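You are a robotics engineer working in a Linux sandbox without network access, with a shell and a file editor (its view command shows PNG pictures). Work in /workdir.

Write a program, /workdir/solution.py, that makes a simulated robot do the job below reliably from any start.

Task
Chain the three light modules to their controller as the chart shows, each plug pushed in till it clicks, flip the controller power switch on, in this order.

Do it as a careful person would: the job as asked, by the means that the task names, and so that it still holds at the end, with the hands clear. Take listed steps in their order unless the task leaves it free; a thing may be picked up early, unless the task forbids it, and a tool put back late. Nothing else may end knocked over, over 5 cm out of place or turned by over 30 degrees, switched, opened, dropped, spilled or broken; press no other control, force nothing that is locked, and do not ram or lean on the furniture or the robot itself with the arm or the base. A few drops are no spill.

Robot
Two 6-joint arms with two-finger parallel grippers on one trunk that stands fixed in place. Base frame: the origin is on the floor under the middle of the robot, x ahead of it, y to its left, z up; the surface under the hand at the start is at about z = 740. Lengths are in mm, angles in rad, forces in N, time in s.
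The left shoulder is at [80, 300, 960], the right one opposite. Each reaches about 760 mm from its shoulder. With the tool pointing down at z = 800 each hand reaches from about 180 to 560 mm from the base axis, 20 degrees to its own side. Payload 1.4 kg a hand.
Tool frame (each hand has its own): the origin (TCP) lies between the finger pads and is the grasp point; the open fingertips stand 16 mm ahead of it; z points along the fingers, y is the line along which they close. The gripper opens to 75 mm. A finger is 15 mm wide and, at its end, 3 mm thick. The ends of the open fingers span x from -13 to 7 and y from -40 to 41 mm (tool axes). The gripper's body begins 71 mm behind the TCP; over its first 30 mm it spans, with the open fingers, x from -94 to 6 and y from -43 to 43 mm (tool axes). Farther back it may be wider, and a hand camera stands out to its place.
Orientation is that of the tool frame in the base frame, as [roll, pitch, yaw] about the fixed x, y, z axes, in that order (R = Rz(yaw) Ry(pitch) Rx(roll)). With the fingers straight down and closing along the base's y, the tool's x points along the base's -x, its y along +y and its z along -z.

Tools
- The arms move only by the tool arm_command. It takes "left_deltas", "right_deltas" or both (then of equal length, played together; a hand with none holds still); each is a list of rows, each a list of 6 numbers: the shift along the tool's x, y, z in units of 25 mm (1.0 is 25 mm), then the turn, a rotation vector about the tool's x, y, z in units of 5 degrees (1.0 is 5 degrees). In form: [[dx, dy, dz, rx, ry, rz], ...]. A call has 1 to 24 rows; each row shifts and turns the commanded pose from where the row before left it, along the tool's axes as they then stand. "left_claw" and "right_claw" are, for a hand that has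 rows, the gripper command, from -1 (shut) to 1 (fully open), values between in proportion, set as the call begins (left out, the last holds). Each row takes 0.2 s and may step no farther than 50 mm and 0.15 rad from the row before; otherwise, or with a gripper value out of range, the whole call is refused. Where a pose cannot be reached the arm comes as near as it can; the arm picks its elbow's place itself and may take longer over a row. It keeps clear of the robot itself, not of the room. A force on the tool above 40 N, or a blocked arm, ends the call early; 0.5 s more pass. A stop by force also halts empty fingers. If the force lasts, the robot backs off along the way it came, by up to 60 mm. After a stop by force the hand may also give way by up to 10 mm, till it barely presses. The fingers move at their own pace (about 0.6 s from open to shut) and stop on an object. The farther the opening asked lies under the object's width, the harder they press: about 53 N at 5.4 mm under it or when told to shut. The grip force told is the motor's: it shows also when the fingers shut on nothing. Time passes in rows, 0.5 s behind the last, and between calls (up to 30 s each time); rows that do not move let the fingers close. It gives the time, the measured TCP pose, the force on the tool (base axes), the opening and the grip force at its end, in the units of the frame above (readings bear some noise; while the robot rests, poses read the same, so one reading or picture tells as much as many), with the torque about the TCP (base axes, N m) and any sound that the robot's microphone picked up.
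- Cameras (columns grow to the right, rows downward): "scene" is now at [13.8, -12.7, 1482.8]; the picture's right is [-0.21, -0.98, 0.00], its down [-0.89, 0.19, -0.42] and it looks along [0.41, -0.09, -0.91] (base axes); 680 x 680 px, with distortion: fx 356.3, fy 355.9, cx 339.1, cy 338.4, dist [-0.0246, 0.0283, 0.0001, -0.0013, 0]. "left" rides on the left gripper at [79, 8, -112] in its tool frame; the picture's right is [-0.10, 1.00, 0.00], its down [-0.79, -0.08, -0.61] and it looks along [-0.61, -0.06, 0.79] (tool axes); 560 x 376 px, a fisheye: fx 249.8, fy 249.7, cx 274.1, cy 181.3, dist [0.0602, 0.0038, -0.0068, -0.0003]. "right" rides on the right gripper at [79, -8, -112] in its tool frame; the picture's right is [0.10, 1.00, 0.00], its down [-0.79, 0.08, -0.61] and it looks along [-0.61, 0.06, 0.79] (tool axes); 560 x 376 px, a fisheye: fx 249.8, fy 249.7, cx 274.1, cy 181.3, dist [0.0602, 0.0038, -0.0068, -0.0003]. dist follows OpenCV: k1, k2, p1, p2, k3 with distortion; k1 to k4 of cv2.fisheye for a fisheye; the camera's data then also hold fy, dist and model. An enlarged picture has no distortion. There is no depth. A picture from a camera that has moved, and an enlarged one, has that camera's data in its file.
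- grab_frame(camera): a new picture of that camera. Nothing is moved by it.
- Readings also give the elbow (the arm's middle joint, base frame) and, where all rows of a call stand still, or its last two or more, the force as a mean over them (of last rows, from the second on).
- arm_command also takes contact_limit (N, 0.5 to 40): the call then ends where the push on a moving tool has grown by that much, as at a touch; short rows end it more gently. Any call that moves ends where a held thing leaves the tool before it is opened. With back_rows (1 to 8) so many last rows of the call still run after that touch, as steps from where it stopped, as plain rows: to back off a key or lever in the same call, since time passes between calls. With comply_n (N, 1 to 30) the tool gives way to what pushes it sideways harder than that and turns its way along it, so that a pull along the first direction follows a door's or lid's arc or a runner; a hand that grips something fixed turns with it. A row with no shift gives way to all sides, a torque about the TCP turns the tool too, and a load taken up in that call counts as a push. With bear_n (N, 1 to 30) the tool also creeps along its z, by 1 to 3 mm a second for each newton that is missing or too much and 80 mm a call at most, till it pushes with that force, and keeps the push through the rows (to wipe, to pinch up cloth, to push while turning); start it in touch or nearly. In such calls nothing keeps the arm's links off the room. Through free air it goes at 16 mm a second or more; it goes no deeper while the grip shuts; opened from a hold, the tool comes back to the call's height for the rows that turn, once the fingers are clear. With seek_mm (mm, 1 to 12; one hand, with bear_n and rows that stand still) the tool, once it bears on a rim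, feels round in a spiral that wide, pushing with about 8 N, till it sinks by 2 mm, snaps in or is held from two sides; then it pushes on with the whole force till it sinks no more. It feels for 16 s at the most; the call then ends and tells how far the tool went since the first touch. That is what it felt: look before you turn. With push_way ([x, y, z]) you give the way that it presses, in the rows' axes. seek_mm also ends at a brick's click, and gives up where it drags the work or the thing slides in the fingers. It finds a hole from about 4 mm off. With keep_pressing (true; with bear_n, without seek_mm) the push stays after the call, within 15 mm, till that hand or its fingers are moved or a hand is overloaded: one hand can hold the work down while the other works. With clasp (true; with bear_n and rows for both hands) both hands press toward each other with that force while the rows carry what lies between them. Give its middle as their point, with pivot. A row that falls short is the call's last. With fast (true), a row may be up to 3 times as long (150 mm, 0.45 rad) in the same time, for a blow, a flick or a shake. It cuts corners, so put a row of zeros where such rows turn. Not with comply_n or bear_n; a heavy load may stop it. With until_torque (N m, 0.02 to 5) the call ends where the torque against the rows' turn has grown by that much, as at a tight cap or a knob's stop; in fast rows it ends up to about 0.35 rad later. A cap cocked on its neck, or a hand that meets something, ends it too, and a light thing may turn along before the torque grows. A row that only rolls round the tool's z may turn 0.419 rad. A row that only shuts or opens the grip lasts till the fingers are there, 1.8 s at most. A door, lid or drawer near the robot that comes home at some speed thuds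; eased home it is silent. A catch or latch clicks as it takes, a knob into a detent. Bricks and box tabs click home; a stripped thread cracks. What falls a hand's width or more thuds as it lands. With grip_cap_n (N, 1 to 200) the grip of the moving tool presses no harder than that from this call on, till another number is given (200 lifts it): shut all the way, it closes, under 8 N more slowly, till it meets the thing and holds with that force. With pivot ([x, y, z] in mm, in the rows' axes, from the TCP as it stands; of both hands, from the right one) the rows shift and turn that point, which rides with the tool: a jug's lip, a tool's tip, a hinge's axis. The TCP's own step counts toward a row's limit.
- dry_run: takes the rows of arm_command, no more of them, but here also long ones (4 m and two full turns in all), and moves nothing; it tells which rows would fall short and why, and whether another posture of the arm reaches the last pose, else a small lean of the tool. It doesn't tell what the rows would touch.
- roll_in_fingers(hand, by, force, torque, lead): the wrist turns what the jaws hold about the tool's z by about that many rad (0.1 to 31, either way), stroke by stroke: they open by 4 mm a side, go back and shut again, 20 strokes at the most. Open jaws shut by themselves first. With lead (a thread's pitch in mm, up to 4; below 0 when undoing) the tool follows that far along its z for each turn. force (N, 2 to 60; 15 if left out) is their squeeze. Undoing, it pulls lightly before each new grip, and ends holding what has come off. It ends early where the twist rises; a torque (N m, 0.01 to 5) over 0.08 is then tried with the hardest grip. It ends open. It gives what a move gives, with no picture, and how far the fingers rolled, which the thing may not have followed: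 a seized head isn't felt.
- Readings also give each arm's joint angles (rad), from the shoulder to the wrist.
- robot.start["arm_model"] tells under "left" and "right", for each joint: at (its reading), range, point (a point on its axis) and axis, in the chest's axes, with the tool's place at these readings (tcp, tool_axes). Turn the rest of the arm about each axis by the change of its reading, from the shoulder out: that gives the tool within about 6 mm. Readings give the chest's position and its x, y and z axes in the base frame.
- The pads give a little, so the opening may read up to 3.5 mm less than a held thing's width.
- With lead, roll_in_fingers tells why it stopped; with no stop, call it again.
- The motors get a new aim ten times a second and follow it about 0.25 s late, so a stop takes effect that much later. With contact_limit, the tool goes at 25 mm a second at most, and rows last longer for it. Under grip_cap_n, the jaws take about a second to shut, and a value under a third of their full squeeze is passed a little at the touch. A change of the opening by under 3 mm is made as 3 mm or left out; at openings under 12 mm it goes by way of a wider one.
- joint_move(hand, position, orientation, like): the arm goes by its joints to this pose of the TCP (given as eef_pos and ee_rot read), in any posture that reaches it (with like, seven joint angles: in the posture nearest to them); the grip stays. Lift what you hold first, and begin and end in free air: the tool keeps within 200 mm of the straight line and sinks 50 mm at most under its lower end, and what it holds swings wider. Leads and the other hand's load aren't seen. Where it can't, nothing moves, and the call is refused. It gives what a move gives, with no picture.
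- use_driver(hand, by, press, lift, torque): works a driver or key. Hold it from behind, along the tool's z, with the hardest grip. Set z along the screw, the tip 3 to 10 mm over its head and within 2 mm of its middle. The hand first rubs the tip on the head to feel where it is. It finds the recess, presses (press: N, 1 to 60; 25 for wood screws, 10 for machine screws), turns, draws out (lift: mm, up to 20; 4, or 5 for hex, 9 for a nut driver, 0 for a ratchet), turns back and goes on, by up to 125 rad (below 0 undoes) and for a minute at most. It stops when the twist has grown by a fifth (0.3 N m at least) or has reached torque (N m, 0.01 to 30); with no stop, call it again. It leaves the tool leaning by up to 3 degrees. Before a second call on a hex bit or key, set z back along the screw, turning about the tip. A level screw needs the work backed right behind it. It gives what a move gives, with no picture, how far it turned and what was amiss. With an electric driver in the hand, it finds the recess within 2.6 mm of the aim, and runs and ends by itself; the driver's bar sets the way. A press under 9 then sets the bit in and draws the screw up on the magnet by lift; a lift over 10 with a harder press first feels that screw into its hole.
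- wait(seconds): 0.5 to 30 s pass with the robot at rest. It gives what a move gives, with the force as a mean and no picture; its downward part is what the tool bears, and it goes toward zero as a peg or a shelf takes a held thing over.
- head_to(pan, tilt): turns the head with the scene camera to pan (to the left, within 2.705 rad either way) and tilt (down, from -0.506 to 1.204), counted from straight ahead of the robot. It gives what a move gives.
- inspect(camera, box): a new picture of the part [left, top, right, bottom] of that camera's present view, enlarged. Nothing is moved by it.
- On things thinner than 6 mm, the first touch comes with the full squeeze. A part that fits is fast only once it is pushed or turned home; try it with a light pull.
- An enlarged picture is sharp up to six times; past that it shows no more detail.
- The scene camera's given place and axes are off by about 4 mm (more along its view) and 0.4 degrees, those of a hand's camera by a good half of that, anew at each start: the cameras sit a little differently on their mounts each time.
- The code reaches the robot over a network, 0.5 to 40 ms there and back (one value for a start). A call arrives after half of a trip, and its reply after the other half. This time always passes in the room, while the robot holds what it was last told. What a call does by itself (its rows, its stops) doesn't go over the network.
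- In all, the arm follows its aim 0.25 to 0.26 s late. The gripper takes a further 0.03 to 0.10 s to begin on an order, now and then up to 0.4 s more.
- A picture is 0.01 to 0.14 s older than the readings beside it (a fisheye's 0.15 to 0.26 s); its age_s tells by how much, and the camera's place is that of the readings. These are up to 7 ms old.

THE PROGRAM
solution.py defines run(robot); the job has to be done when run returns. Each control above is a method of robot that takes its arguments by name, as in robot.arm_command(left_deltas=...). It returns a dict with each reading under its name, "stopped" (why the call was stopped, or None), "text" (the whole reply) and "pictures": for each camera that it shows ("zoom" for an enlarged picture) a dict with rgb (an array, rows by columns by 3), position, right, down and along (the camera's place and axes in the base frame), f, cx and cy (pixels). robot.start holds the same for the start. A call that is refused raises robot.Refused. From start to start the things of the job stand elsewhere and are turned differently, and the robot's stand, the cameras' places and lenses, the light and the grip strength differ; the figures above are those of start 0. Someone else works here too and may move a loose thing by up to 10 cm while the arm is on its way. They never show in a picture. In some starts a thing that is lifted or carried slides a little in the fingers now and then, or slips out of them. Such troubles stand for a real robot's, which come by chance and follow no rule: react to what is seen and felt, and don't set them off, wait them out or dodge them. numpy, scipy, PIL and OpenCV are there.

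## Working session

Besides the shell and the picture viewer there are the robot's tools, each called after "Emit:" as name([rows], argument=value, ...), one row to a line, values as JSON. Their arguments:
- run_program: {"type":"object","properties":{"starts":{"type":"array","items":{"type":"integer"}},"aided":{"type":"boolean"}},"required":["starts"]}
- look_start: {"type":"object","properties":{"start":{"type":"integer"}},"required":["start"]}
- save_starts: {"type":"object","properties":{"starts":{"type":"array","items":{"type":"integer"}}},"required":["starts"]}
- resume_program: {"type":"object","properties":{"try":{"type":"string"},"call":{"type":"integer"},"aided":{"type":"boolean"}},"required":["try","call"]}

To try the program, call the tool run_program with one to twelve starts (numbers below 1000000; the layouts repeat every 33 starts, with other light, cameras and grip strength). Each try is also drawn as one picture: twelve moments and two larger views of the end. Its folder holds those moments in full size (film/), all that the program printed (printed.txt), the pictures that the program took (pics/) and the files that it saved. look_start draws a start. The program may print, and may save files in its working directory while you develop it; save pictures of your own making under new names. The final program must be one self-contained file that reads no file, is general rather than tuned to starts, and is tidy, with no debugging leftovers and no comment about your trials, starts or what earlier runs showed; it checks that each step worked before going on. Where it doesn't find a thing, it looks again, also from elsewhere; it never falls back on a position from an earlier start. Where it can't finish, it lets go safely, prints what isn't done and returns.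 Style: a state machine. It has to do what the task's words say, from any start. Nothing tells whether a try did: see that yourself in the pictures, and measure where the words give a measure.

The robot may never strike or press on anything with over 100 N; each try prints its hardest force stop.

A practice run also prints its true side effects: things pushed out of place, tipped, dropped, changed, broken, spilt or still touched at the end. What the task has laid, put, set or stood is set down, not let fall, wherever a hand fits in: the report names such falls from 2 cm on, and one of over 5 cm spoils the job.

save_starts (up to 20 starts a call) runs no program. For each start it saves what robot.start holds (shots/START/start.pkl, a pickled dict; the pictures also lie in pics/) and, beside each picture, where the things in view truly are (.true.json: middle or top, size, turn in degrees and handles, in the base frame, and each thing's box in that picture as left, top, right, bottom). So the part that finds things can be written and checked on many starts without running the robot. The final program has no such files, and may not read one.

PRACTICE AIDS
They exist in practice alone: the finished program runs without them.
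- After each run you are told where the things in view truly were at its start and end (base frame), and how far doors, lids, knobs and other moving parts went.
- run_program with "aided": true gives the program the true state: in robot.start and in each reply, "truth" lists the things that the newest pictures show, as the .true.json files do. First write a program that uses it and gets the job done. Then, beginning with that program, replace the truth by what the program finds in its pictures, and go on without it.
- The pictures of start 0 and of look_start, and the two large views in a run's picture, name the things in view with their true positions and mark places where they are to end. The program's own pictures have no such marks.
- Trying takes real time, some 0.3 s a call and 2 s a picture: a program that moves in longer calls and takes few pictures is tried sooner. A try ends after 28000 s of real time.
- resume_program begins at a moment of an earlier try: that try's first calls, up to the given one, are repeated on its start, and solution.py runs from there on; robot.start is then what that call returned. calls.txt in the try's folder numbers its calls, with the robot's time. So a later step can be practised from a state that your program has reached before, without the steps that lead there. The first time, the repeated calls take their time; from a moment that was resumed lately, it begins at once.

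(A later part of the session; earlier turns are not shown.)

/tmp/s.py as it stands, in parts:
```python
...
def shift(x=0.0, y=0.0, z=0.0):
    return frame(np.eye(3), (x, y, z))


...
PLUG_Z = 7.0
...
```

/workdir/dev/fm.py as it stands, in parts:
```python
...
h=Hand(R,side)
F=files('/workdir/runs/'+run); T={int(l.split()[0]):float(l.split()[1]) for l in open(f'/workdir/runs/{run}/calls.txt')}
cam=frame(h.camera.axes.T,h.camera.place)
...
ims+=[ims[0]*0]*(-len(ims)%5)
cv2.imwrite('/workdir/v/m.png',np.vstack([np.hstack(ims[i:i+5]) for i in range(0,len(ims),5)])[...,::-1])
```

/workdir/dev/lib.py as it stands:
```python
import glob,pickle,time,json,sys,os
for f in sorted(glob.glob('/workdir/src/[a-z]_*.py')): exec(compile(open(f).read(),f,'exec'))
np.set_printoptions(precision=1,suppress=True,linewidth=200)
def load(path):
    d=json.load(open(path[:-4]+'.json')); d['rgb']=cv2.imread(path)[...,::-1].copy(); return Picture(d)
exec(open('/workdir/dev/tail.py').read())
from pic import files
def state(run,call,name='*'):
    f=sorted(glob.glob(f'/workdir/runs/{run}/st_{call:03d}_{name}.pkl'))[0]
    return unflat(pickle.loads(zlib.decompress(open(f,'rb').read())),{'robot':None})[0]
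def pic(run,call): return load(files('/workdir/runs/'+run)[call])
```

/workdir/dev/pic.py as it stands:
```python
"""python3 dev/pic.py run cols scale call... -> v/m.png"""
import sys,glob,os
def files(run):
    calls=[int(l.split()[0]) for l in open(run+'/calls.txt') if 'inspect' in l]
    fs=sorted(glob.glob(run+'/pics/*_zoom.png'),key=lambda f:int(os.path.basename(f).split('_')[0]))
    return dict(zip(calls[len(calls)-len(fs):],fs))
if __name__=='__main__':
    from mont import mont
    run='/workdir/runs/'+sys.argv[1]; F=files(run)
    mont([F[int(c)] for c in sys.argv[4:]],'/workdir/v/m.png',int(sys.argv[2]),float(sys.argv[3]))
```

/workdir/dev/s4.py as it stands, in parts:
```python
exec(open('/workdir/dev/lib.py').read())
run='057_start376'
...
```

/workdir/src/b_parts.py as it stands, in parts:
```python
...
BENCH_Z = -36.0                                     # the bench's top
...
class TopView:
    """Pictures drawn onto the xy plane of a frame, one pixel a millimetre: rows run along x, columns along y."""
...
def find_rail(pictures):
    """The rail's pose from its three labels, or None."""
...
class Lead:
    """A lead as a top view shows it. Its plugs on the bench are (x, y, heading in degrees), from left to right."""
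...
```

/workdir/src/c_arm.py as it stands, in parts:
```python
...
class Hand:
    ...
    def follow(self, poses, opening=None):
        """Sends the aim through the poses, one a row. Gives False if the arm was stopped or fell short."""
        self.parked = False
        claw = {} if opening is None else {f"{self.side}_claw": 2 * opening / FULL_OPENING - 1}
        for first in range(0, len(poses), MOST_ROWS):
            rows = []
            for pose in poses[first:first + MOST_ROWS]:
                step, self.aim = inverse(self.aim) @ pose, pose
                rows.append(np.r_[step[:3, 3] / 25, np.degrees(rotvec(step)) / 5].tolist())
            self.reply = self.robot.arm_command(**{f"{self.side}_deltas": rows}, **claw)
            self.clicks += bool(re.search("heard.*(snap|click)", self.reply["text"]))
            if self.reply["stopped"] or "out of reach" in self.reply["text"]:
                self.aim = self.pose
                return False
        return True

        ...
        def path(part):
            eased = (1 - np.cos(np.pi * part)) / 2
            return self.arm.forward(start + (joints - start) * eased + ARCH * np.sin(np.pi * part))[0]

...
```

View /workdir/runs/061_start376/seq.png

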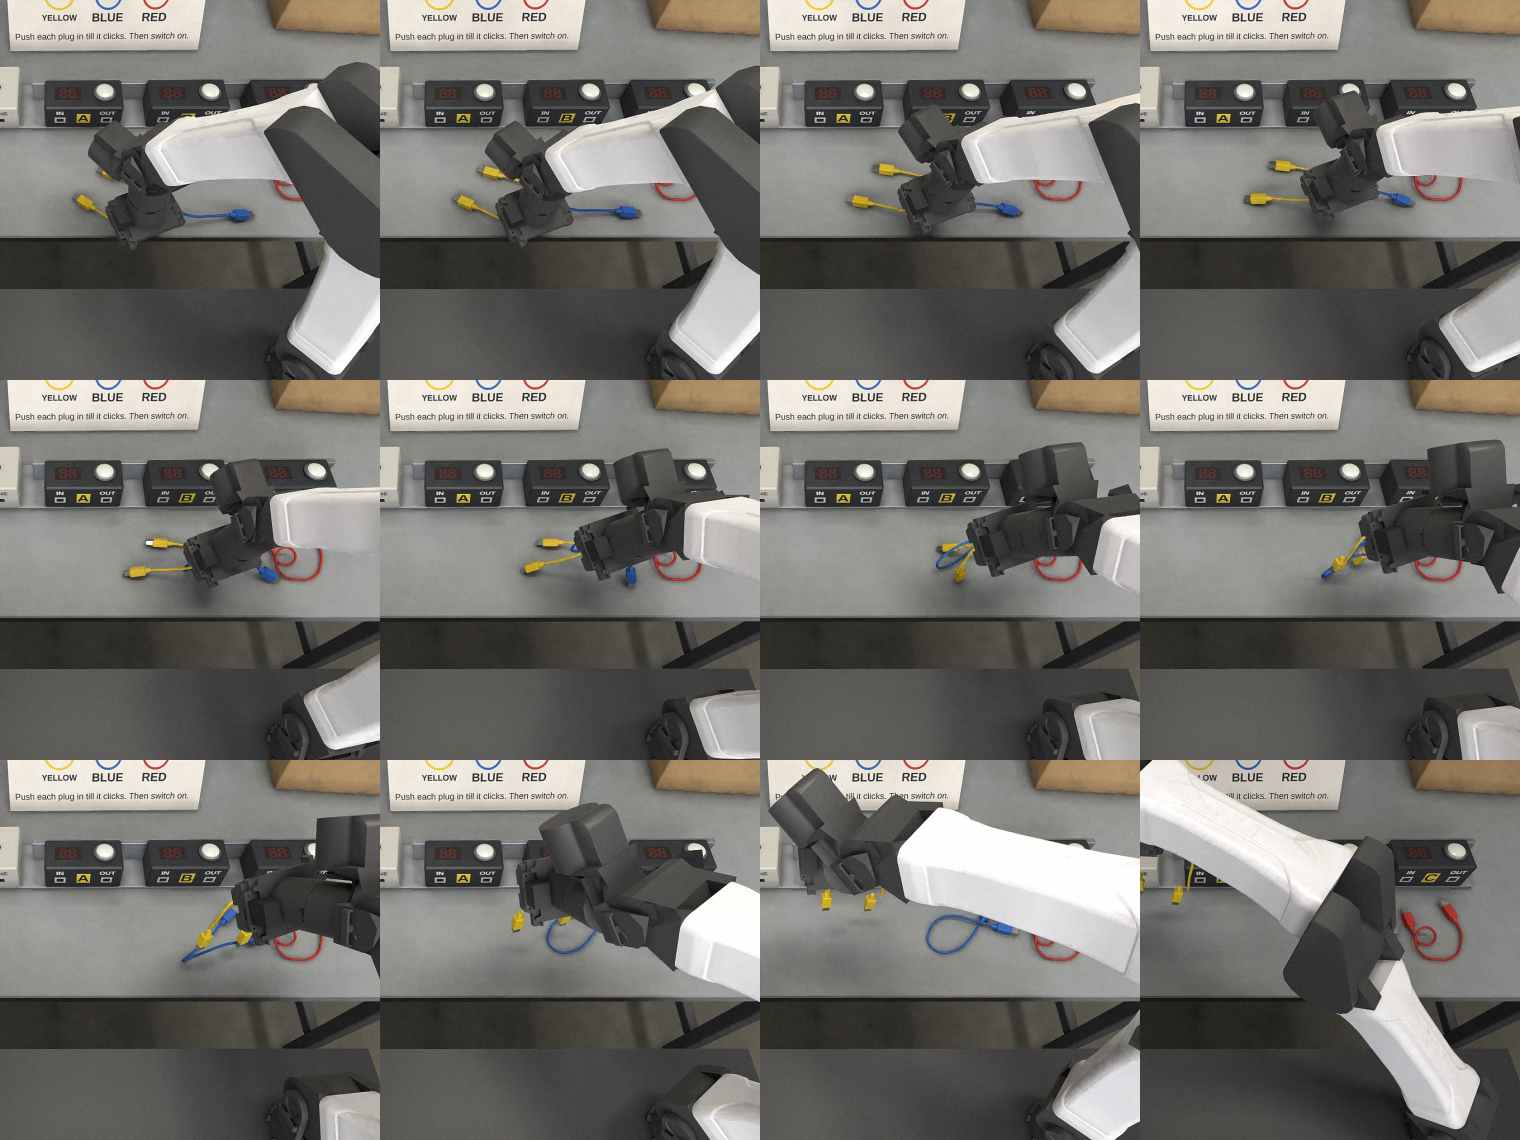

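```bash
cd /workdir/dev && cat > s5.py <<'EOF'
exec(open('/workdir/dev/lib.py').read())
import re
ims=[]
for d in sorted(glob.glob('/workdir/runs/04[0235]_*')+glob.glob('/workdir/runs/057_*')):
    run=os.path.basename(d); n=int(run.split('start')[1])
    if n%33 not in (13,15,17,21,31): continue
    L=[l.split()[-1] for l in open(d+'/calls.txt')]
    s=''.join({'inspect':'i','arm_command':'a','head_to':'H'}.get(x,'g') for x in L)
    cs=[m.end()-2 for m in re.finditer('i{3,}',s)][:4]
    rail=find_rail([pic(run,c) for c in (5,6,7)]); bench=rail@shift(z=BENCH_Z); prev=None
    for c in cs:
        v=TopView([pic(run,c+i) for i in range(3)],bench@shift(z=PLUG_Z),(-270,0),(-850,350))
        P={k[0]:np.round(Lead(v,k).plugs).astype(int).tolist() for k in ('yellow','blue')}
        if prev and any(len(P[k])!=len(prev[k]) or abs(np.array(P[k])-prev[k])[:,:2].max()>30 for k in P):
            print(n%33,run,c,P)
            for vv in (pv,v):
                im=vv.rgb[::-1,::-1][:,300:1000].copy(); cv2.putText(im,'%d L%d'%(n,n%33),(5,30),0,1,(0,0,0),2); ims.append(cv2.resize(im,None,fx=.5,fy=.5,interpolation=cv2.INTER_AREA))
            break
        prev,pv=P,v
ims+=[ims[0]*0]*(-len(ims)%4)
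cv2.imwrite('/workdir/v/m.png',np.vstack([np.hstack(ims[i:i+4]) for i in range(0,len(ims),4)])[...,::-1])
EOF
python3 s5.py
```

```text
13 042_start277 56 {'y': [[-105, 22, 18], [-68, -101, 10]], 'b': [[-68, -461, -58], [-138, -506, -48]]}
15 042_start279 52 {'y': [[-171, -230, 90], [-71, -238, 92]], 'b': [[-77, -476, -108], [-166, -478, -104]]}
17 042_start281 53 {'y': [[-154, -201, 76], [-50, -230, 72]], 'b': [[-91, -404, 6], [-56, -506, 16]]}
21 042_start285 53 {'y': [[-33, -159, 20], [-34, -192, -44]], 'b': [[-45, -490, -14], [-61, -530, 20]]}
31 042_start295 64 {'y': [[-183, -193, 82], [-78, -215, 78]], 'b': [[-68, -414, 0], [-69, -486, 22]]}
13 045_start343 54 {'y': [[-80, -51, -20], [-68, -104, 10]], 'b': [[-138, -224, -94], [-64, -231, -108]]}
15 045_start345 49 {'y': [[-179, -240, 80], [-81, -258, 84]], 'b': [[-76, -475, -98], [-163, -500, -92]]}
17 045_start347 51 {'y': [[-153, -201, 78], [-49, -232, 74]], 'b': [[-96, -427, 14], [-54, -544, 12]]}
21 045_start351 51 {'y': [[-30, -159, 46], [-33, -191, -22]], 'b': [[-46, -508, -20], [-70, -574, -2]]}
31 045_start361 53 {'y': [[-185, -206, 88], [-78, -215, 84]], 'b': [[-61, -387, -2], [-63, -486, 4]]}
13 057_start376 54 {'y': [[-96, 29, 22], [-56, -87, 16]], 'b': [[-164, -432, 0]]}
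15 057_start378 50 {'y': [[-184, -237, 90], [-76, -245, 88]], 'b': [[-77, -475, -100], [-167, -489, -98]]}
17 057_start380 52 {'y': [[-155, -111, 62], [-76, -165, 64]], 'b': [[-114, 326, 32], [-52, 214, 26]]}
21 057_start384 51 {'y': [[-65, -134, 80], [-30, -173, 2]], 'b': [[-51, -494, -18], [-78, -594, -16]]}
31 057_start394 62 {'y': [[-173, -168, 68], [-81, -202, 70]], 'b': [[-55, -432, -6], [-60, -525, 2]]}
```

View /workdir/v/m.png

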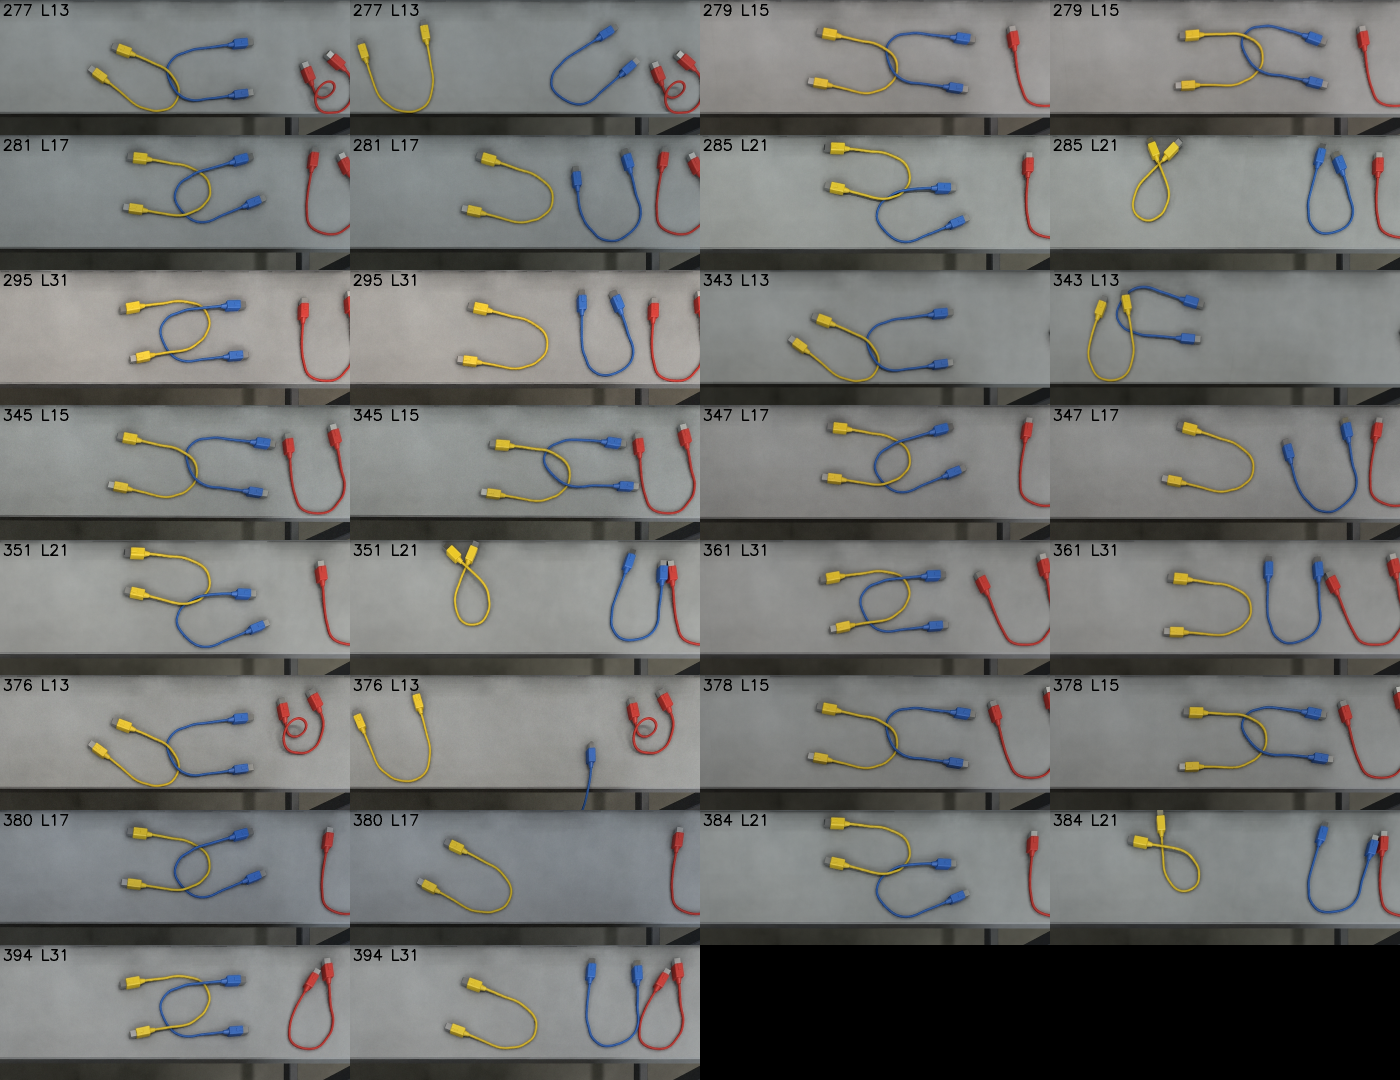

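```bash
cd /workdir && ./mk final && cp solution.py final_v4.py && rm -rf src_bak62 && cp -r src src_bak62 && diff final_v3.py final_v4.py
```

```text
1533 solution.py
276a277
> HOLDING_DEPTH = 4.5     # from which it stays there when it is let go
363c364
<     roll = max(ROLLS, key=lambda roll: fits[roll][1] + (0.02 if roll == 0 else 0))
---
>     roll = max(ROLLS, key=lambda roll: fits[roll][1] + (0.05 if roll == 0 else 0))
377a379
> ON_END = np.array([-12, 0, 2.5])                    # where the rocker is pressed, from its middle
581a584,592
> def touched_spot(picture, guess):
>     """The point of the rocker's top on which the dark fingertip stands, or None if it hides none of it."""
>     rocker, share = ROCKER.fit(picture, "red", guess, 12, (0.02, 10))
>     top = cuboid(np.arange(-15, 15, 0.5), np.arange(-8, 8.1, 0.5), ON_END[2:])
>     red = ndimage.map_coordinates(picture.rgb[..., 0], picture.project(apply(rocker, top)).T[::-1], order=1)
>     hidden = top[red < 0.6 * np.percentile(red, 80)]
>     return hidden[hidden[:, 0] < hidden[:, 0].min() + 1].mean(0) if share > 0.5 and len(hidden) > 20 else None
> 
> 
790c801
<         are led ahead by what that force bends them, so that the tool keeps its attitude."""
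---
>         are led ahead by what that force bends them, so that the tool keeps its attitude. Gives what stopped it."""
799a811,814
>         stop = self.reply["stopped"] or ""
>         if stop:
>             self.follow([self.aim])     # the arm may still be backing off
>         return stop
1189a1205
> PRESSES = (10, 18, 24, 30, 30, 36)                      # and on the switch
1435c1451,1452
<         """The plug is home when it has clicked, or when hard pushes leave it at full depth."""
---
>         """The plug is home when it has clicked, or when hard pushes leave it at full depth. One that has slid back
>         in the fingers, so that these meet the housing first, has to be taken anew."""
1439c1456
<             hand.press(self.tool_at(9), line[:3, 3], line[:3, 0], force)
---
>             stop = hand.press(self.tool_at(9), line[:3, 3], line[:3, 0], force)
1446a1464,1465
>             if "hand on something" in stop:
>                 break
1451c1470,1471
<         self.way_down = []
---
>         if depth > HOLDING_DEPTH:
>             self.way_down = []
1461c1481,1482
<         """Presses the rocker's front end with the shut fingers, harder each time, until the lamp is lit."""
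---
>         """Presses the rocker's front end with the shut fingers, harder each time, until the lamp is lit.
>         After a press in vain, the aim is set off by how far the fingertip is seen to stand from that end."""
1463c1484
<         rocker = self.rail @ SWITCH
---
>         rocker, aim = self.rail @ SWITCH, ON_END
1466,1468c1487,1488
<         def fingertip(height, ahead, lean):
<             point = apply(rocker, [ahead - 11, 0, 2.5 + height])
<             return frame(self.rail[:3, :3], point) @ tool(0, lean) @ shift(-6, 0, -16)
---
>         def fingertip(height, lean):
>             return frame(self.rail[:3, :3], apply(rocker, aim + [0, 0, height])) @ tool(0, lean) @ shift(-6, 0, -16)
1470c1490
<         leans = [lean for lean in (20, 28, 36) if hand.arm.reaches([fingertip(0, 0, lean), fingertip(100, 0, lean)])]
---
>         leans = [lean for lean in (20, 28, 36) if hand.arm.reaches([fingertip(0, lean), fingertip(100, lean)])]
1472,1473c1492,1493
<         hand.swing(hand.arm.posture(fingertip(100, 0, lean)), opening=0)
<         for ahead, force in ((0, 10), (0, 18), (-3, 28), (3, 28), (0, 38)):
---
>         hand.swing(hand.arm.posture(fingertip(100, lean)), opening=0)
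>         for force in PRESSES:
1475c1495
<                 require(hand.approach(fingertip(height, ahead, lean), DOWN), "the hand did not get above the switch")
---
>                 require(hand.approach(fingertip(height, lean), DOWN), "the hand did not get above the switch")
1479,1481c1499,1503
<             hand.line(fingertip(-4, ahead, lean) @ hand.lag, step=4)
<             if not hand.clicks:
<                 hand.press(hand.pose, apply(hand.pose, [6, 0, 16]), DOWN, force)
---
>             hand.line(fingertip(-4, lean) @ hand.lag, step=4)
>             stop = "" if hand.clicks else hand.press(hand.pose, apply(hand.pose, [6, 0, 16]), DOWN, force)
>             if not hand.clicks and not stop:
>                 spot = touched_spot(hand.look(rocker[:3, 3], 35), rocker)
>                 aim = aim if spot is None else aim + np.clip(0.8 * (ON_END - spot), -6, 6)unused: ['align', 'finish', 'orient', 'pinch', 'push', 'recover', 'release', 'survey', 'switch']
long: []
```

Emit:
run_program(starts=[397,399,400,401,402,404,405,406,408,410,412,414])

```text
start 397: the program ran to its end; ended at 490 s after 350 calls; force stops 1, the hardest at 40 N; side effects: none; picture: runs/062_start397/film.png
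truly, at the start (base frame, mm): yellow patch lead middle [432.0, 27.0, 743.0]; yellow plug middle [371.0, 114.0, 747.0], turned 7.0 degrees; yellow plug middle [470.0, 126.0, 747.0], turned 7.0 degrees; blue patch lead middle [350.0, -194.0, 743.0]; blue plug middle [439.0, -253.0, 747.0], turned -152.0 degrees; blue plug middle [351.0, -300.0, 747.0], turned -152.0 degrees; red patch lead middle [340.0, 209.0, 743.0]; red plug middle [327.0, 314.0, 747.0], turned -21.0 degrees; red plug middle [421.0, 278.0, 747.0], turned -21.0 degrees; controller power switch middle [555.0, 320.0, 819.0], turned to -7.0 degrees (shut -7.0, open 7.0); wiring chart middle [782.0, -86.0, 873.0], turned -83.0 degrees
truly, at the end (base frame, mm): yellow patch lead middle [401.0, 202.0, 760.0]; yellow plug middle [492.0, 260.0, 775.0], turned -90.0 degrees; yellow plug middle [492.0, 145.0, 776.0], turned -90.0 degrees; blue patch lead middle [401.0, 0.0, 760.0]; blue plug middle [492.0, 55.0, 776.0], turned -90.0 degrees; blue plug middle [492.0, -55.0, 775.0], turned -90.0 degrees; red patch lead middle [401.0, -200.0, 760.0]; red plug middle [492.0, -145.0, 775.0], turned -89.0 degrees; red plug middle [492.0, -255.0, 776.0], turned -90.0 degrees; controller power switch middle [555.0, 320.0, 819.0], turned to 7.0 degrees (shut -7.0, open 7.0)
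truly, parts that move: controller power switch turns from -7 (shut) to 7 (open) degrees: -7 at the start, -7 to 7 on the way, 7 at the end

start 399: the program ran to its end; ended at 489 s after 360 calls; force stops 1, the hardest at 40 N; side effects: none; picture: runs/062_start399/film.png
truly, at the start (base frame, mm): yellow patch lead middle [453.0, -75.0, 743.0]; yellow plug middle [368.0, -12.0, 747.0], turned 25.0 degrees; yellow plug middle [459.0, 31.0, 747.0], turned 25.0 degrees; blue patch lead middle [390.0, -267.0, 743.0]; blue plug middle [469.0, -338.0, 747.0], turned -160.0 degrees; blue plug middle [375.0, -372.0, 747.0], turned -160.0 degrees; red patch lead middle [413.0, 97.0, 743.0]; red plug middle [344.0, 177.0, 747.0], turned 13.0 degrees; red plug middle [441.0, 199.0, 747.0], turned 13.0 degrees; controller power switch middle [555.0, 220.0, 819.0], turned to -7.0 degrees (shut -7.0, open 7.0)
truly, at the end (base frame, mm): yellow patch lead middle [401.0, 102.0, 762.0]; yellow plug middle [492.0, 160.0, 776.0], turned -89.0 degrees; yellow plug middle [492.0, 45.0, 776.0], turned -90.0 degrees; blue patch lead middle [401.0, -100.0, 761.0]; blue plug middle [492.0, -45.0, 776.0], turned -90.0 degrees; blue plug middle [492.0, -155.0, 776.0], turned -90.0 degrees; red patch lead middle [400.0, -300.0, 761.0]; red plug middle [492.0, -245.0, 776.0], turned -90.0 degrees; red plug middle [492.0, -355.0, 776.0], turned -90.0 degrees; controller power switch middle [555.0, 220.0, 819.0], turned to 7.0 degrees (shut -7.0, open 7.0)
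truly, parts that move: controller power switch turns from -7 (shut) to 7 (open) degrees: -7 at the start, -7 to 7 on the way, 7 at the end

start 400: the program ran to its end; ended at 661 s after 487 calls; force stops 2, the hardest at 41 N; side effects: none; picture: runs/062_start400/film.png
truly, at the start (base frame, mm): yellow patch lead middle [413.0, -222.0, 743.0]; yellow plug middle [340.0, -145.0, 747.0], turned 14.0 degrees; yellow plug middle [437.0, -119.0, 747.0], turned 16.0 degrees; blue patch lead middle [450.0, -324.0, 743.0]; blue plug middle [468.0, -428.0, 747.0], turned 162.0 degrees; blue plug middle [373.0, -398.0, 747.0], turned 162.0 degrees; red patch lead middle [430.0, 52.0, 743.0]; red plug middle [333.0, 96.0, 747.0], turned 37.0 degrees; red plug middle [413.0, 157.0, 747.0], turned 37.0 degrees; controller power switch middle [555.0, 120.0, 819.0], turned to -7.0 degrees (shut -7.0, open 7.0); wiring chart middle [818.0, -250.0, 873.0], turned -77.0 degrees
truly, at the end (base frame, mm): yellow patch lead middle [401.0, 2.0, 760.0]; yellow plug middle [492.0, 60.0, 775.0], turned -90.0 degrees; yellow plug middle [492.0, -55.0, 776.0], turned -89.0 degrees; blue patch lead middle [401.0, -200.0, 760.0]; blue plug middle [492.0, -145.0, 776.0], turned -90.0 degrees; blue plug middle [492.0, -255.0, 775.0], turned -90.0 degrees; red patch lead middle [401.0, -399.0, 760.0]; red plug middle [492.0, -345.0, 776.0], turned -90.0 degrees; red plug middle [492.0, -455.0, 776.0], turned -90.0 degrees; controller power switch middle [555.0, 120.0, 819.0], turned to 7.0 degrees (shut -7.0, open 7.0)
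truly, parts that move: controller power switch turns from -7 (shut) to 7 (open) degrees: -7 at the start, -7 to 7 on the way, 7 at the end
push: the plug does not click

start 401: the program ran to its end; ended at 515 s after 378 calls; force stops 0; side effects: none; picture: runs/062_start401/film.png
truly, at the start (base frame, mm): yellow patch lead middle [447.0, -164.0, 743.0]; yellow plug middle [358.0, -106.0, 747.0], turned 29.0 degrees; yellow plug middle [446.0, -57.0, 747.0], turned 29.0 degrees; blue patch lead middle [367.0, -391.0, 743.0]; blue plug middle [441.0, -467.0, 747.0], turned -164.0 degrees; blue plug middle [344.0, -494.0, 747.0], turned -164.0 degrees; red patch lead middle [373.0, 160.0, 743.0]; red plug middle [313.0, 247.0, 747.0], turned 6.0 degrees; red plug middle [413.0, 258.0, 747.0], turned 6.0 degrees; controller power switch middle [555.0, 170.0, 819.0], turned to -7.0 degrees (shut -7.0, open 7.0); wiring chart middle [776.0, -155.0, 873.0], turned -82.0 degrees
truly, at the end (base frame, mm): yellow patch lead middle [401.0, 52.0, 760.0]; yellow plug middle [492.0, 110.0, 776.0], turned -90.0 degrees; yellow plug middle [492.0, -5.0, 776.0], turned -90.0 degrees; blue patch lead middle [401.0, -150.0, 760.0]; blue plug middle [492.0, -95.0, 776.0], turned -90.0 degrees; blue plug middle [492.0, -205.0, 775.0], turned -90.0 degrees; red patch lead middle [400.0, -350.0, 760.0]; red plug middle [492.0, -295.0, 775.0], turned -90.0 degrees; red plug middle [492.0, -405.0, 776.0], turned -90.0 degrees; controller power switch middle [555.0, 170.0, 819.0], turned to 7.0 degrees (shut -7.0, open 7.0)
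truly, parts that move: controller power switch turns from -7 (shut) to 7 (open) degrees: -7 at the start, -7 to 7 on the way, 7 at the end

start 402: the program ran to its end; ended at 607 s after 422 calls; force stops 1, the hardest at 40 N; side effects: none; picture: runs/062_start402/film.png
truly, at the start (base frame, mm): yellow patch lead middle [397.0, -29.0, 745.0]; yellow plug middle [361.0, 70.0, 747.0], turned -10.0 degrees; yellow plug middle [461.0, 57.0, 747.0], turned -9.0 degrees; blue patch lead middle [401.0, -131.0, 743.0]; blue plug middle [432.0, -231.0, 747.0], turned 169.0 degrees; blue plug middle [333.0, -215.0, 747.0], turned 167.0 degrees; red patch lead middle [423.0, 189.0, 743.0]; red plug middle [330.0, 240.0, 747.0], turned 33.0 degrees; red plug middle [413.0, 295.0, 747.0], turned 33.0 degrees; controller power switch middle [555.0, 270.0, 819.0], turned to -7.0 degrees (shut -7.0, open 7.0)
truly, at the end (base frame, mm): yellow patch lead middle [401.0, 152.0, 762.0]; yellow plug middle [492.0, 210.0, 776.0], turned -90.0 degrees; yellow plug middle [492.0, 95.0, 776.0], turned -90.0 degrees; blue patch lead middle [401.0, -51.0, 761.0]; blue plug middle [492.0, 5.0, 776.0], turned -90.0 degrees; blue plug middle [492.0, -105.0, 776.0], turned -90.0 degrees; red patch lead middle [401.0, -251.0, 760.0]; red plug middle [492.0, -195.0, 776.0], turned -90.0 degrees; red plug middle [492.0, -305.0, 776.0], turned -90.0 degrees; controller power switch middle [555.0, 270.0, 819.0], turned to 7.0 degrees (shut -7.0, open 7.0)
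truly, parts that move: controller power switch turns from -7 (shut) to 7 (open) degrees: -7 at the start, -7 to 7 on the way, 7 at the end

start 404: the program ran to its end; ended at 487 s after 352 calls; force stops 0; side effects: none; picture: runs/062_start404/film.png
truly, at the start (base frame, mm): yellow patch lead middle [447.0, -150.0, 743.0]; yellow plug middle [382.0, -66.0, 747.0], turned 10.0 degrees; yellow plug middle [480.0, -49.0, 747.0], turned 10.0 degrees; blue patch lead middle [413.0, -362.0, 743.0]; blue plug middle [484.0, -441.0, 747.0], turned -166.0 degrees; blue plug middle [387.0, -465.0, 747.0], turned -166.0 degrees; red patch lead middle [492.0, 109.0, 743.0]; red plug middle [420.0, 186.0, 747.0], turned 15.0 degrees; red plug middle [516.0, 213.0, 747.0], turned 15.0 degrees; controller power switch middle [605.0, 170.0, 819.0], turned to -7.0 degrees (shut -7.0, open 7.0)
truly, at the end (base frame, mm): yellow patch lead middle [451.0, 52.0, 761.0]; yellow plug middle [542.0, 110.0, 776.0], turned -90.0 degrees; yellow plug middle [542.0, -5.0, 776.0], turned -90.0 degrees; blue patch lead middle [451.0, -150.0, 760.0]; blue plug middle [542.0, -95.0, 776.0], turned -90.0 degrees; blue plug middle [542.0, -205.0, 776.0], turned -90.0 degrees; red patch lead middle [450.0, -350.0, 760.0]; red plug middle [542.0, -295.0, 776.0], turned -90.0 degrees; red plug middle [541.0, -405.0, 776.0], turned -90.0 degrees; controller power switch middle [605.0, 170.0, 819.0], turned to 7.0 degrees (shut -7.0, open 7.0)
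truly, parts that move: controller power switch turns from -7 (shut) to 7 (open) degrees: -7 at the start, -7 to 7 on the way, 7 at the end

start 405: the program ran to its end; ended at 505 s after 379 calls; force stops 1, the hardest at 40 N; side effects: none; picture: runs/062_start405/film.png
truly, at the start (base frame, mm): yellow patch lead middle [380.0, -85.0, 743.0]; yellow plug middle [318.0, 2.0, 747.0], turned 8.0 degrees; yellow plug middle [417.0, 15.0, 747.0], turned 8.0 degrees; blue patch lead middle [458.0, -218.0, 743.0]; blue plug middle [464.0, -327.0, 747.0], turned 152.0 degrees; blue plug middle [376.0, -280.0, 747.0], turned 152.0 degrees; red patch lead middle [419.0, 76.0, 743.0]; red plug middle [376.0, 155.0, 747.0], turned 8.0 degrees; red plug middle [475.0, 170.0, 747.0], turned 8.0 degrees; controller power switch middle [555.0, 220.0, 819.0], turned to -7.0 degrees (shut -7.0, open 7.0)
truly, at the end (base frame, mm): yellow patch lead middle [401.0, 102.0, 760.0]; yellow plug middle [492.0, 160.0, 776.0], turned -90.0 degrees; yellow plug middle [492.0, 45.0, 776.0], turned -90.0 degrees; blue patch lead middle [401.0, -106.0, 760.0]; blue plug middle [492.0, -45.0, 776.0], turned -90.0 degrees; blue plug middle [492.0, -155.0, 775.0], turned -90.0 degrees; red patch lead middle [408.0, -282.0, 762.0]; red plug middle [492.0, -245.0, 776.0], turned -90.0 degrees; red plug middle [492.0, -355.0, 775.0], turned -90.0 degrees; controller power switch middle [555.0, 220.0, 819.0], turned to 7.0 degrees (shut -7.0, open 7.0)
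truly, parts that move: controller power switch turns from -7 (shut) to 7 (open) degrees: -7 at the start, -7 to 7 on the way, 7 at the end

start 406: the program ran to its end; ended at 469 s after 349 calls; force stops 0; side effects: none; picture: runs/062_start406/film.png
truly, at the start (base frame, mm): yellow patch lead middle [384.0, 15.0, 743.0]; yellow plug middle [324.0, 103.0, 747.0], turned 6.0 degrees; yellow plug middle [424.0, 114.0, 747.0], turned 6.0 degrees; blue patch lead middle [425.0, -273.0, 743.0]; blue plug middle [448.0, -377.0, 747.0], turned 165.0 degrees; blue plug middle [352.0, -350.0, 747.0], turned 165.0 degrees; red patch lead middle [413.0, 127.0, 743.0]; red plug middle [366.0, 222.0, 747.0], turned -2.0 degrees; red plug middle [466.0, 219.0, 747.0], turned -1.0 degrees; controller power switch middle [555.0, 220.0, 819.0], turned to -7.0 degrees (shut -7.0, open 7.0)
truly, at the end (base frame, mm): yellow patch lead middle [401.0, 102.0, 759.0]; yellow plug middle [492.0, 160.0, 775.0], turned -90.0 degrees; yellow plug middle [492.0, 45.0, 776.0], turned -90.0 degrees; blue patch lead middle [400.0, -100.0, 761.0]; blue plug middle [491.0, -45.0, 776.0], turned -91.0 degrees; blue plug middle [492.0, -155.0, 776.0], turned -90.0 degrees; red patch lead middle [401.0, -300.0, 761.0]; red plug middle [492.0, -245.0, 776.0], turned -90.0 degrees; red plug middle [492.0, -355.0, 776.0], turned -90.0 degrees; controller power switch middle [555.0, 220.0, 819.0], turned to 7.0 degrees (shut -7.0, open 7.0)
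truly, parts that move: controller power switch turns from -7 (shut) to 7 (open) degrees: -7 at the start, -7 to 7 on the way, 7 at the end

start 408: the program ran to its end; ended at 449 s after 340 calls; force stops 0; side effects: none; picture: runs/062_start408/film.png
truly, at the start (base frame, mm): yellow patch lead middle [378.0, -107.0, 743.0]; yellow plug middle [321.0, -17.0, 747.0], turned 3.0 degrees; yellow plug middle [421.0, -10.0, 747.0], turned 7.0 degrees; blue patch lead middle [343.0, -212.0, 743.0]; blue plug middle [419.0, -287.0, 747.0], turned -165.0 degrees; blue plug middle [323.0, -315.0, 747.0], turned -161.0 degrees; red patch lead middle [372.0, 60.0, 743.0]; red plug middle [353.0, 165.0, 747.0], turned -17.0 degrees; red plug middle [448.0, 135.0, 747.0], turned -17.0 degrees; controller power switch middle [555.0, 220.0, 819.0], turned to -7.0 degrees (shut -7.0, open 7.0); wiring chart middle [767.0, -166.0, 873.0], turned -80.0 degrees
truly, at the end (base frame, mm): yellow patch lead middle [401.0, 103.0, 760.0]; yellow plug middle [492.0, 160.0, 776.0], turned -90.0 degrees; yellow plug middle [492.0, 45.0, 776.0], turned -90.0 degrees; blue patch lead middle [401.0, -100.0, 761.0]; blue plug middle [492.0, -45.0, 776.0], turned -90.0 degrees; blue plug middle [492.0, -155.0, 776.0], turned -90.0 degrees; red patch lead middle [401.0, -300.0, 761.0]; red plug middle [492.0, -245.0, 776.0], turned -90.0 degrees; red plug middle [492.0, -355.0, 776.0], turned -90.0 degrees; controller power switch middle [555.0, 220.0, 819.0], turned to 7.0 degrees (shut -7.0, open 7.0)
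truly, parts that move: controller power switch turns from -7 (shut) to 7 (open) degrees: -7 at the start, -7 to 7 on the way, 7 at the end

start 410: the program ran to its end; ended at 643 s after 445 calls; force stops 1, the hardest at 40 N; side effects: none; picture: runs/062_start410/film.png
truly, at the start (base frame, mm): yellow patch lead middle [399.0, -64.0, 743.0]; yellow plug middle [352.0, 31.0, 747.0], turned -2.0 degrees; yellow plug middle [452.0, 28.0, 747.0], turned -2.0 degrees; blue patch lead middle [438.0, -347.0, 743.0]; blue plug middle [474.0, -447.0, 747.0], turned 172.0 degrees; blue plug middle [375.0, -433.0, 747.0], turned 172.0 degrees; red patch lead middle [413.0, 216.0, 743.0]; red plug middle [337.0, 290.0, 747.0], turned 18.0 degrees; red plug middle [432.0, 321.0, 747.0], turned 18.0 degrees; controller power switch middle [555.0, 220.0, 819.0], turned to -7.0 degrees (shut -7.0, open 7.0)
truly, at the end (base frame, mm): yellow patch lead middle [400.0, 103.0, 762.0]; yellow plug middle [491.0, 160.0, 776.0], turned -90.0 degrees; yellow plug middle [492.0, 45.0, 776.0], turned -91.0 degrees; blue patch lead middle [401.0, -101.0, 761.0]; blue plug middle [492.0, -45.0, 776.0], turned -90.0 degrees; blue plug middle [492.0, -155.0, 776.0], turned -90.0 degrees; red patch lead middle [401.0, -299.0, 760.0]; red plug middle [492.0, -245.0, 775.0], turned -90.0 degrees; red plug middle [492.0, -355.0, 776.0], turned -90.0 degrees; controller power switch middle [555.0, 220.0, 819.0], turned to 7.0 degrees (shut -7.0, open 7.0)
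truly, parts that move: controller power switch turns from -7 (shut) to 7 (open) degrees: -7 at the start, -7 to 7 on the way, 7 at the end

start 412: the program ran to its end; ended at 620 s after 423 calls; force stops 1, the hardest at 40 N; side effects: none; picture: runs/062_start412/film.png
truly, at the start (base frame, mm): yellow patch lead middle [429.0, -130.0, 743.0]; yellow plug middle [380.0, -35.0, 747.0], turned 0.0 degrees; yellow plug middle [480.0, -36.0, 747.0], turned -1.0 degrees; blue patch lead middle [392.0, -130.0, 743.0]; blue plug middle [462.0, -210.0, 747.0], turned -167.0 degrees; blue plug middle [365.0, -233.0, 747.0], turned -167.0 degrees; red patch lead middle [442.0, 81.0, 743.0]; red plug middle [349.0, 131.0, 747.0], turned 34.0 degrees; red plug middle [432.0, 187.0, 747.0], turned 34.0 degrees; controller power switch middle [555.0, 270.0, 819.0], turned to -7.0 degrees (shut -7.0, open 7.0)
truly, at the end (base frame, mm): yellow patch lead middle [401.0, 153.0, 760.0]; yellow plug middle [492.0, 210.0, 776.0], turned -90.0 degrees; yellow plug middle [492.0, 95.0, 776.0], turned -90.0 degrees; blue patch lead middle [401.0, -50.0, 760.0]; blue plug middle [492.0, 5.0, 776.0], turned -90.0 degrees; blue plug middle [492.0, -105.0, 775.0], turned -90.0 degrees; red patch lead middle [401.0, -250.0, 760.0]; red plug middle [492.0, -195.0, 776.0], turned -90.0 degrees; red plug middle [492.0, -305.0, 776.0], turned -90.0 degrees; controller power switch middle [555.0, 270.0, 819.0], turned to 7.0 degrees (shut -7.0, open 7.0)
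truly, parts that move: controller power switch turns from -7 (shut) to 7 (open) degrees: -7 at the start, -7 to 7 on the way, 7 at the end

start 414: the program ran to its end; ended at 456 s after 346 calls; force stops 0; side effects: none; picture: runs/062_start414/film.png
truly, at the start (base frame, mm): yellow patch lead middle [392.0, -152.0, 743.0]; yellow plug middle [359.0, -51.0, 747.0], turned -10.0 degrees; yellow plug middle [457.0, -69.0, 747.0], turned -10.0 degrees; blue patch lead middle [381.0, -272.0, 743.0]; blue plug middle [429.0, -367.0, 747.0], turned 179.0 degrees; blue plug middle [329.0, -365.0, 747.0], turned 179.0 degrees; red patch lead middle [411.0, 55.0, 743.0]; red plug middle [337.0, 131.0, 747.0], turned 16.0 degrees; red plug middle [433.0, 159.0, 747.0], turned 16.0 degrees; controller power switch middle [555.0, 220.0, 819.0], turned to -7.0 degrees (shut -7.0, open 7.0); wiring chart middle [800.0, -191.0, 873.0], turned -93.0 degrees
truly, at the end (base frame, mm): yellow patch lead middle [401.0, 102.0, 760.0]; yellow plug middle [492.0, 160.0, 776.0], turned -90.0 degrees; yellow plug middle [492.0, 45.0, 776.0], turned -90.0 degrees; blue patch lead middle [400.0, -100.0, 763.0]; blue plug middle [492.0, -45.0, 776.0], turned -90.0 degrees; blue plug middle [492.0, -155.0, 776.0], turned -90.0 degrees; red patch lead middle [400.0, -299.0, 761.0]; red plug middle [492.0, -245.0, 776.0], turned -90.0 degrees; red plug middle [492.0, -355.0, 775.0], turned -90.0 degrees; controller power switch middle [555.0, 220.0, 819.0], turned to 7.0 degrees (shut -7.0, open 7.0)
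truly, parts that move: controller power switch turns from -7 (shut) to 7 (open) degrees: -7 at the start, -7 to 7 on the way, 7 at the end
```

```bash
cd /workdir; grep head_to runs/062_start400/calls.txt; python3 - <<EOF
L=[l.split()[-1] for l in open('/workdir/runs/062_start400/calls.txt')]
s=''.join({'inspect':'i','arm_command':'a','head_to':'H'}.get(x,'g') for x in L)
for i in range(0,len(s),100): print(i+1,' '.join(s[j:j+10] for j in range(i,min(i+100,len(s)),10)))
EOF
```

```text
3 7.6 s head_to
390 537.8 s head_to
1 aaHgiiiiii iaaiaaaaai aaiaaaaiii aaiaaaaaia aiaaaaaiii aaiaaaaaia aiaaaaaiii aaiaaaaaia aiaaaaaaii iaaiaiaaai
101 aiaiaaaiia iiaiiaiiai iaiiaaaaii iaaiaiaiaa aiiaiiaiia iiaiiaiiaa aaiiiaaaia aaaaiaaiaa aaaiiiaaai aaaaaiaaai
201 aaaaaiiiaa iaiaaaiaia iaiaaaiiai iaiiaiiaii aiiaaaaiii aaiaiaiaia aaiiaiiaii aiiaiiaiia aiiaaiiaaa aiiiaaaiaa
301 aaaiaaaiaa aaaaiiiaai aiaaaaaiai aiaaaiiaii aiiaiiaiia iiaaiiaiia iiaiiaiiai iaiiaiiaii aaiiaaaaaH giiiiiiaai
401 aiaaaaaiai aiaaaiiaii aiiaiiaiia aiiaaaaaii iaaiaiaiaa aiiaiiaiia iiaiiaiiaa aaaiiiaaia iaaaiaa
```

View /workdir/runs/062_start400/film.png

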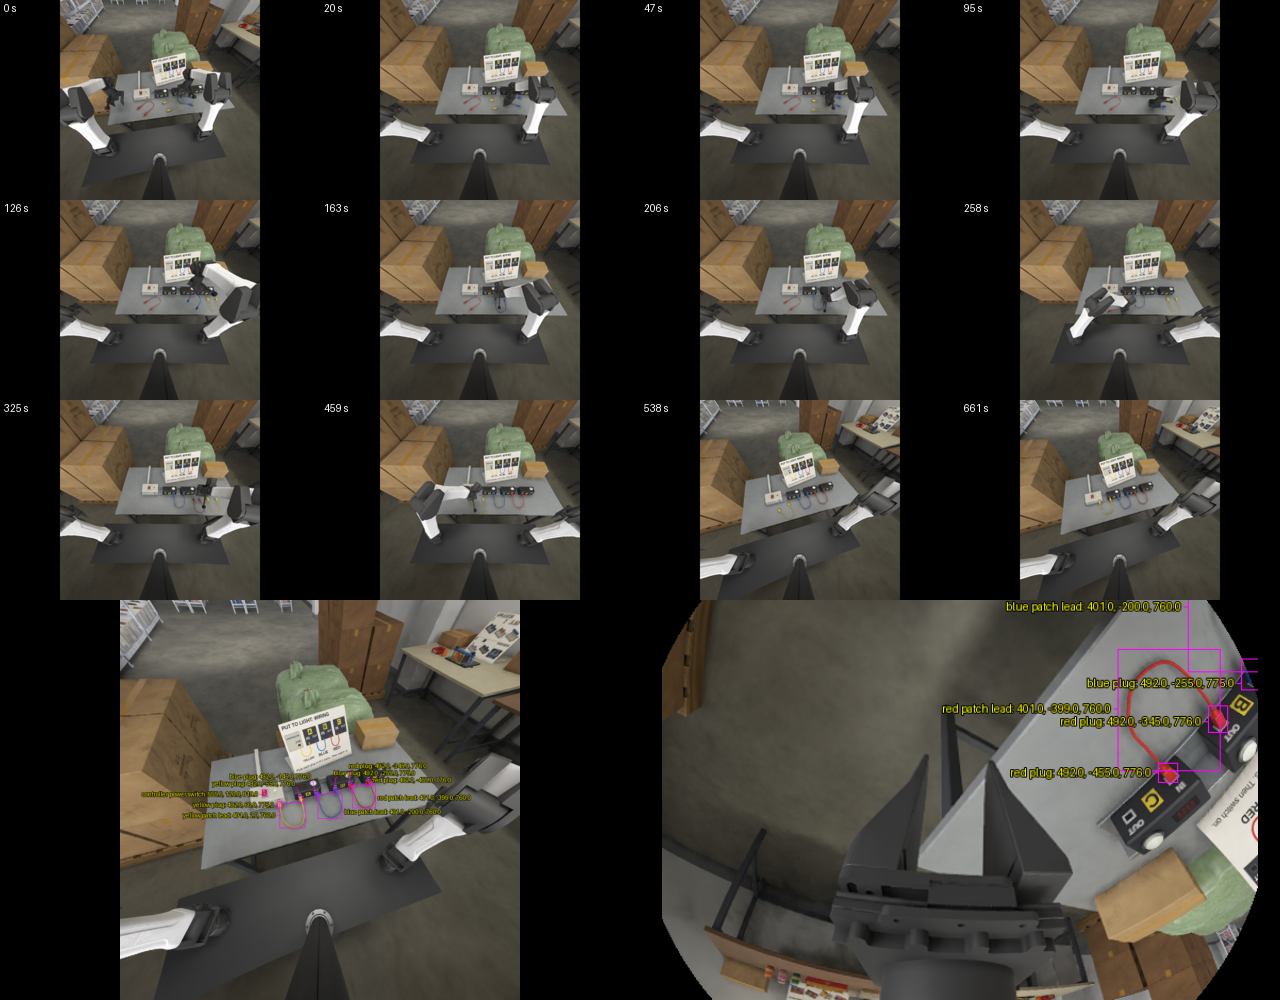

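```bash
cd /workdir && cmp solution.py final_v4.py && echo same && wc -l solution.py && python3 -m py_compile solution.py && echo compiles && grep -nE "open\(|pickle|truth|imwrite|\.save\(|np\.load|DEBUG|dbg" solution.py; grep -niE "start [0-9]|run [0-9]|trial|earlier run" solution.py; ls runs | tail -15
```

```text
same
1533 solution.py
compiles
430:    sight, trials = unit(centre - picture.place), []
440:        trials.append((score.max(), twist))
441:    return [twist for _, twist in sorted(trials, key=lambda trial: -trial[0])]
485:    labels, trials = view.blobs(cv2.morphologyEx(yellow, cv2.MORPH_OPEN, disc(9)), 200, 1100), []
491:            trials.append(fit_rail(pictures, guess, middle, (0.002, 2)))
492:    rail, share = max(trials, key=lambda trial: trial[1], default=(None, 0))
059_start374
060_start374
061_start376
062_start397
062_start399
062_start400
062_start401
062_start402
062_start404
062_start405
062_start406
062_start408
062_start410
062_start412
062_start414
```

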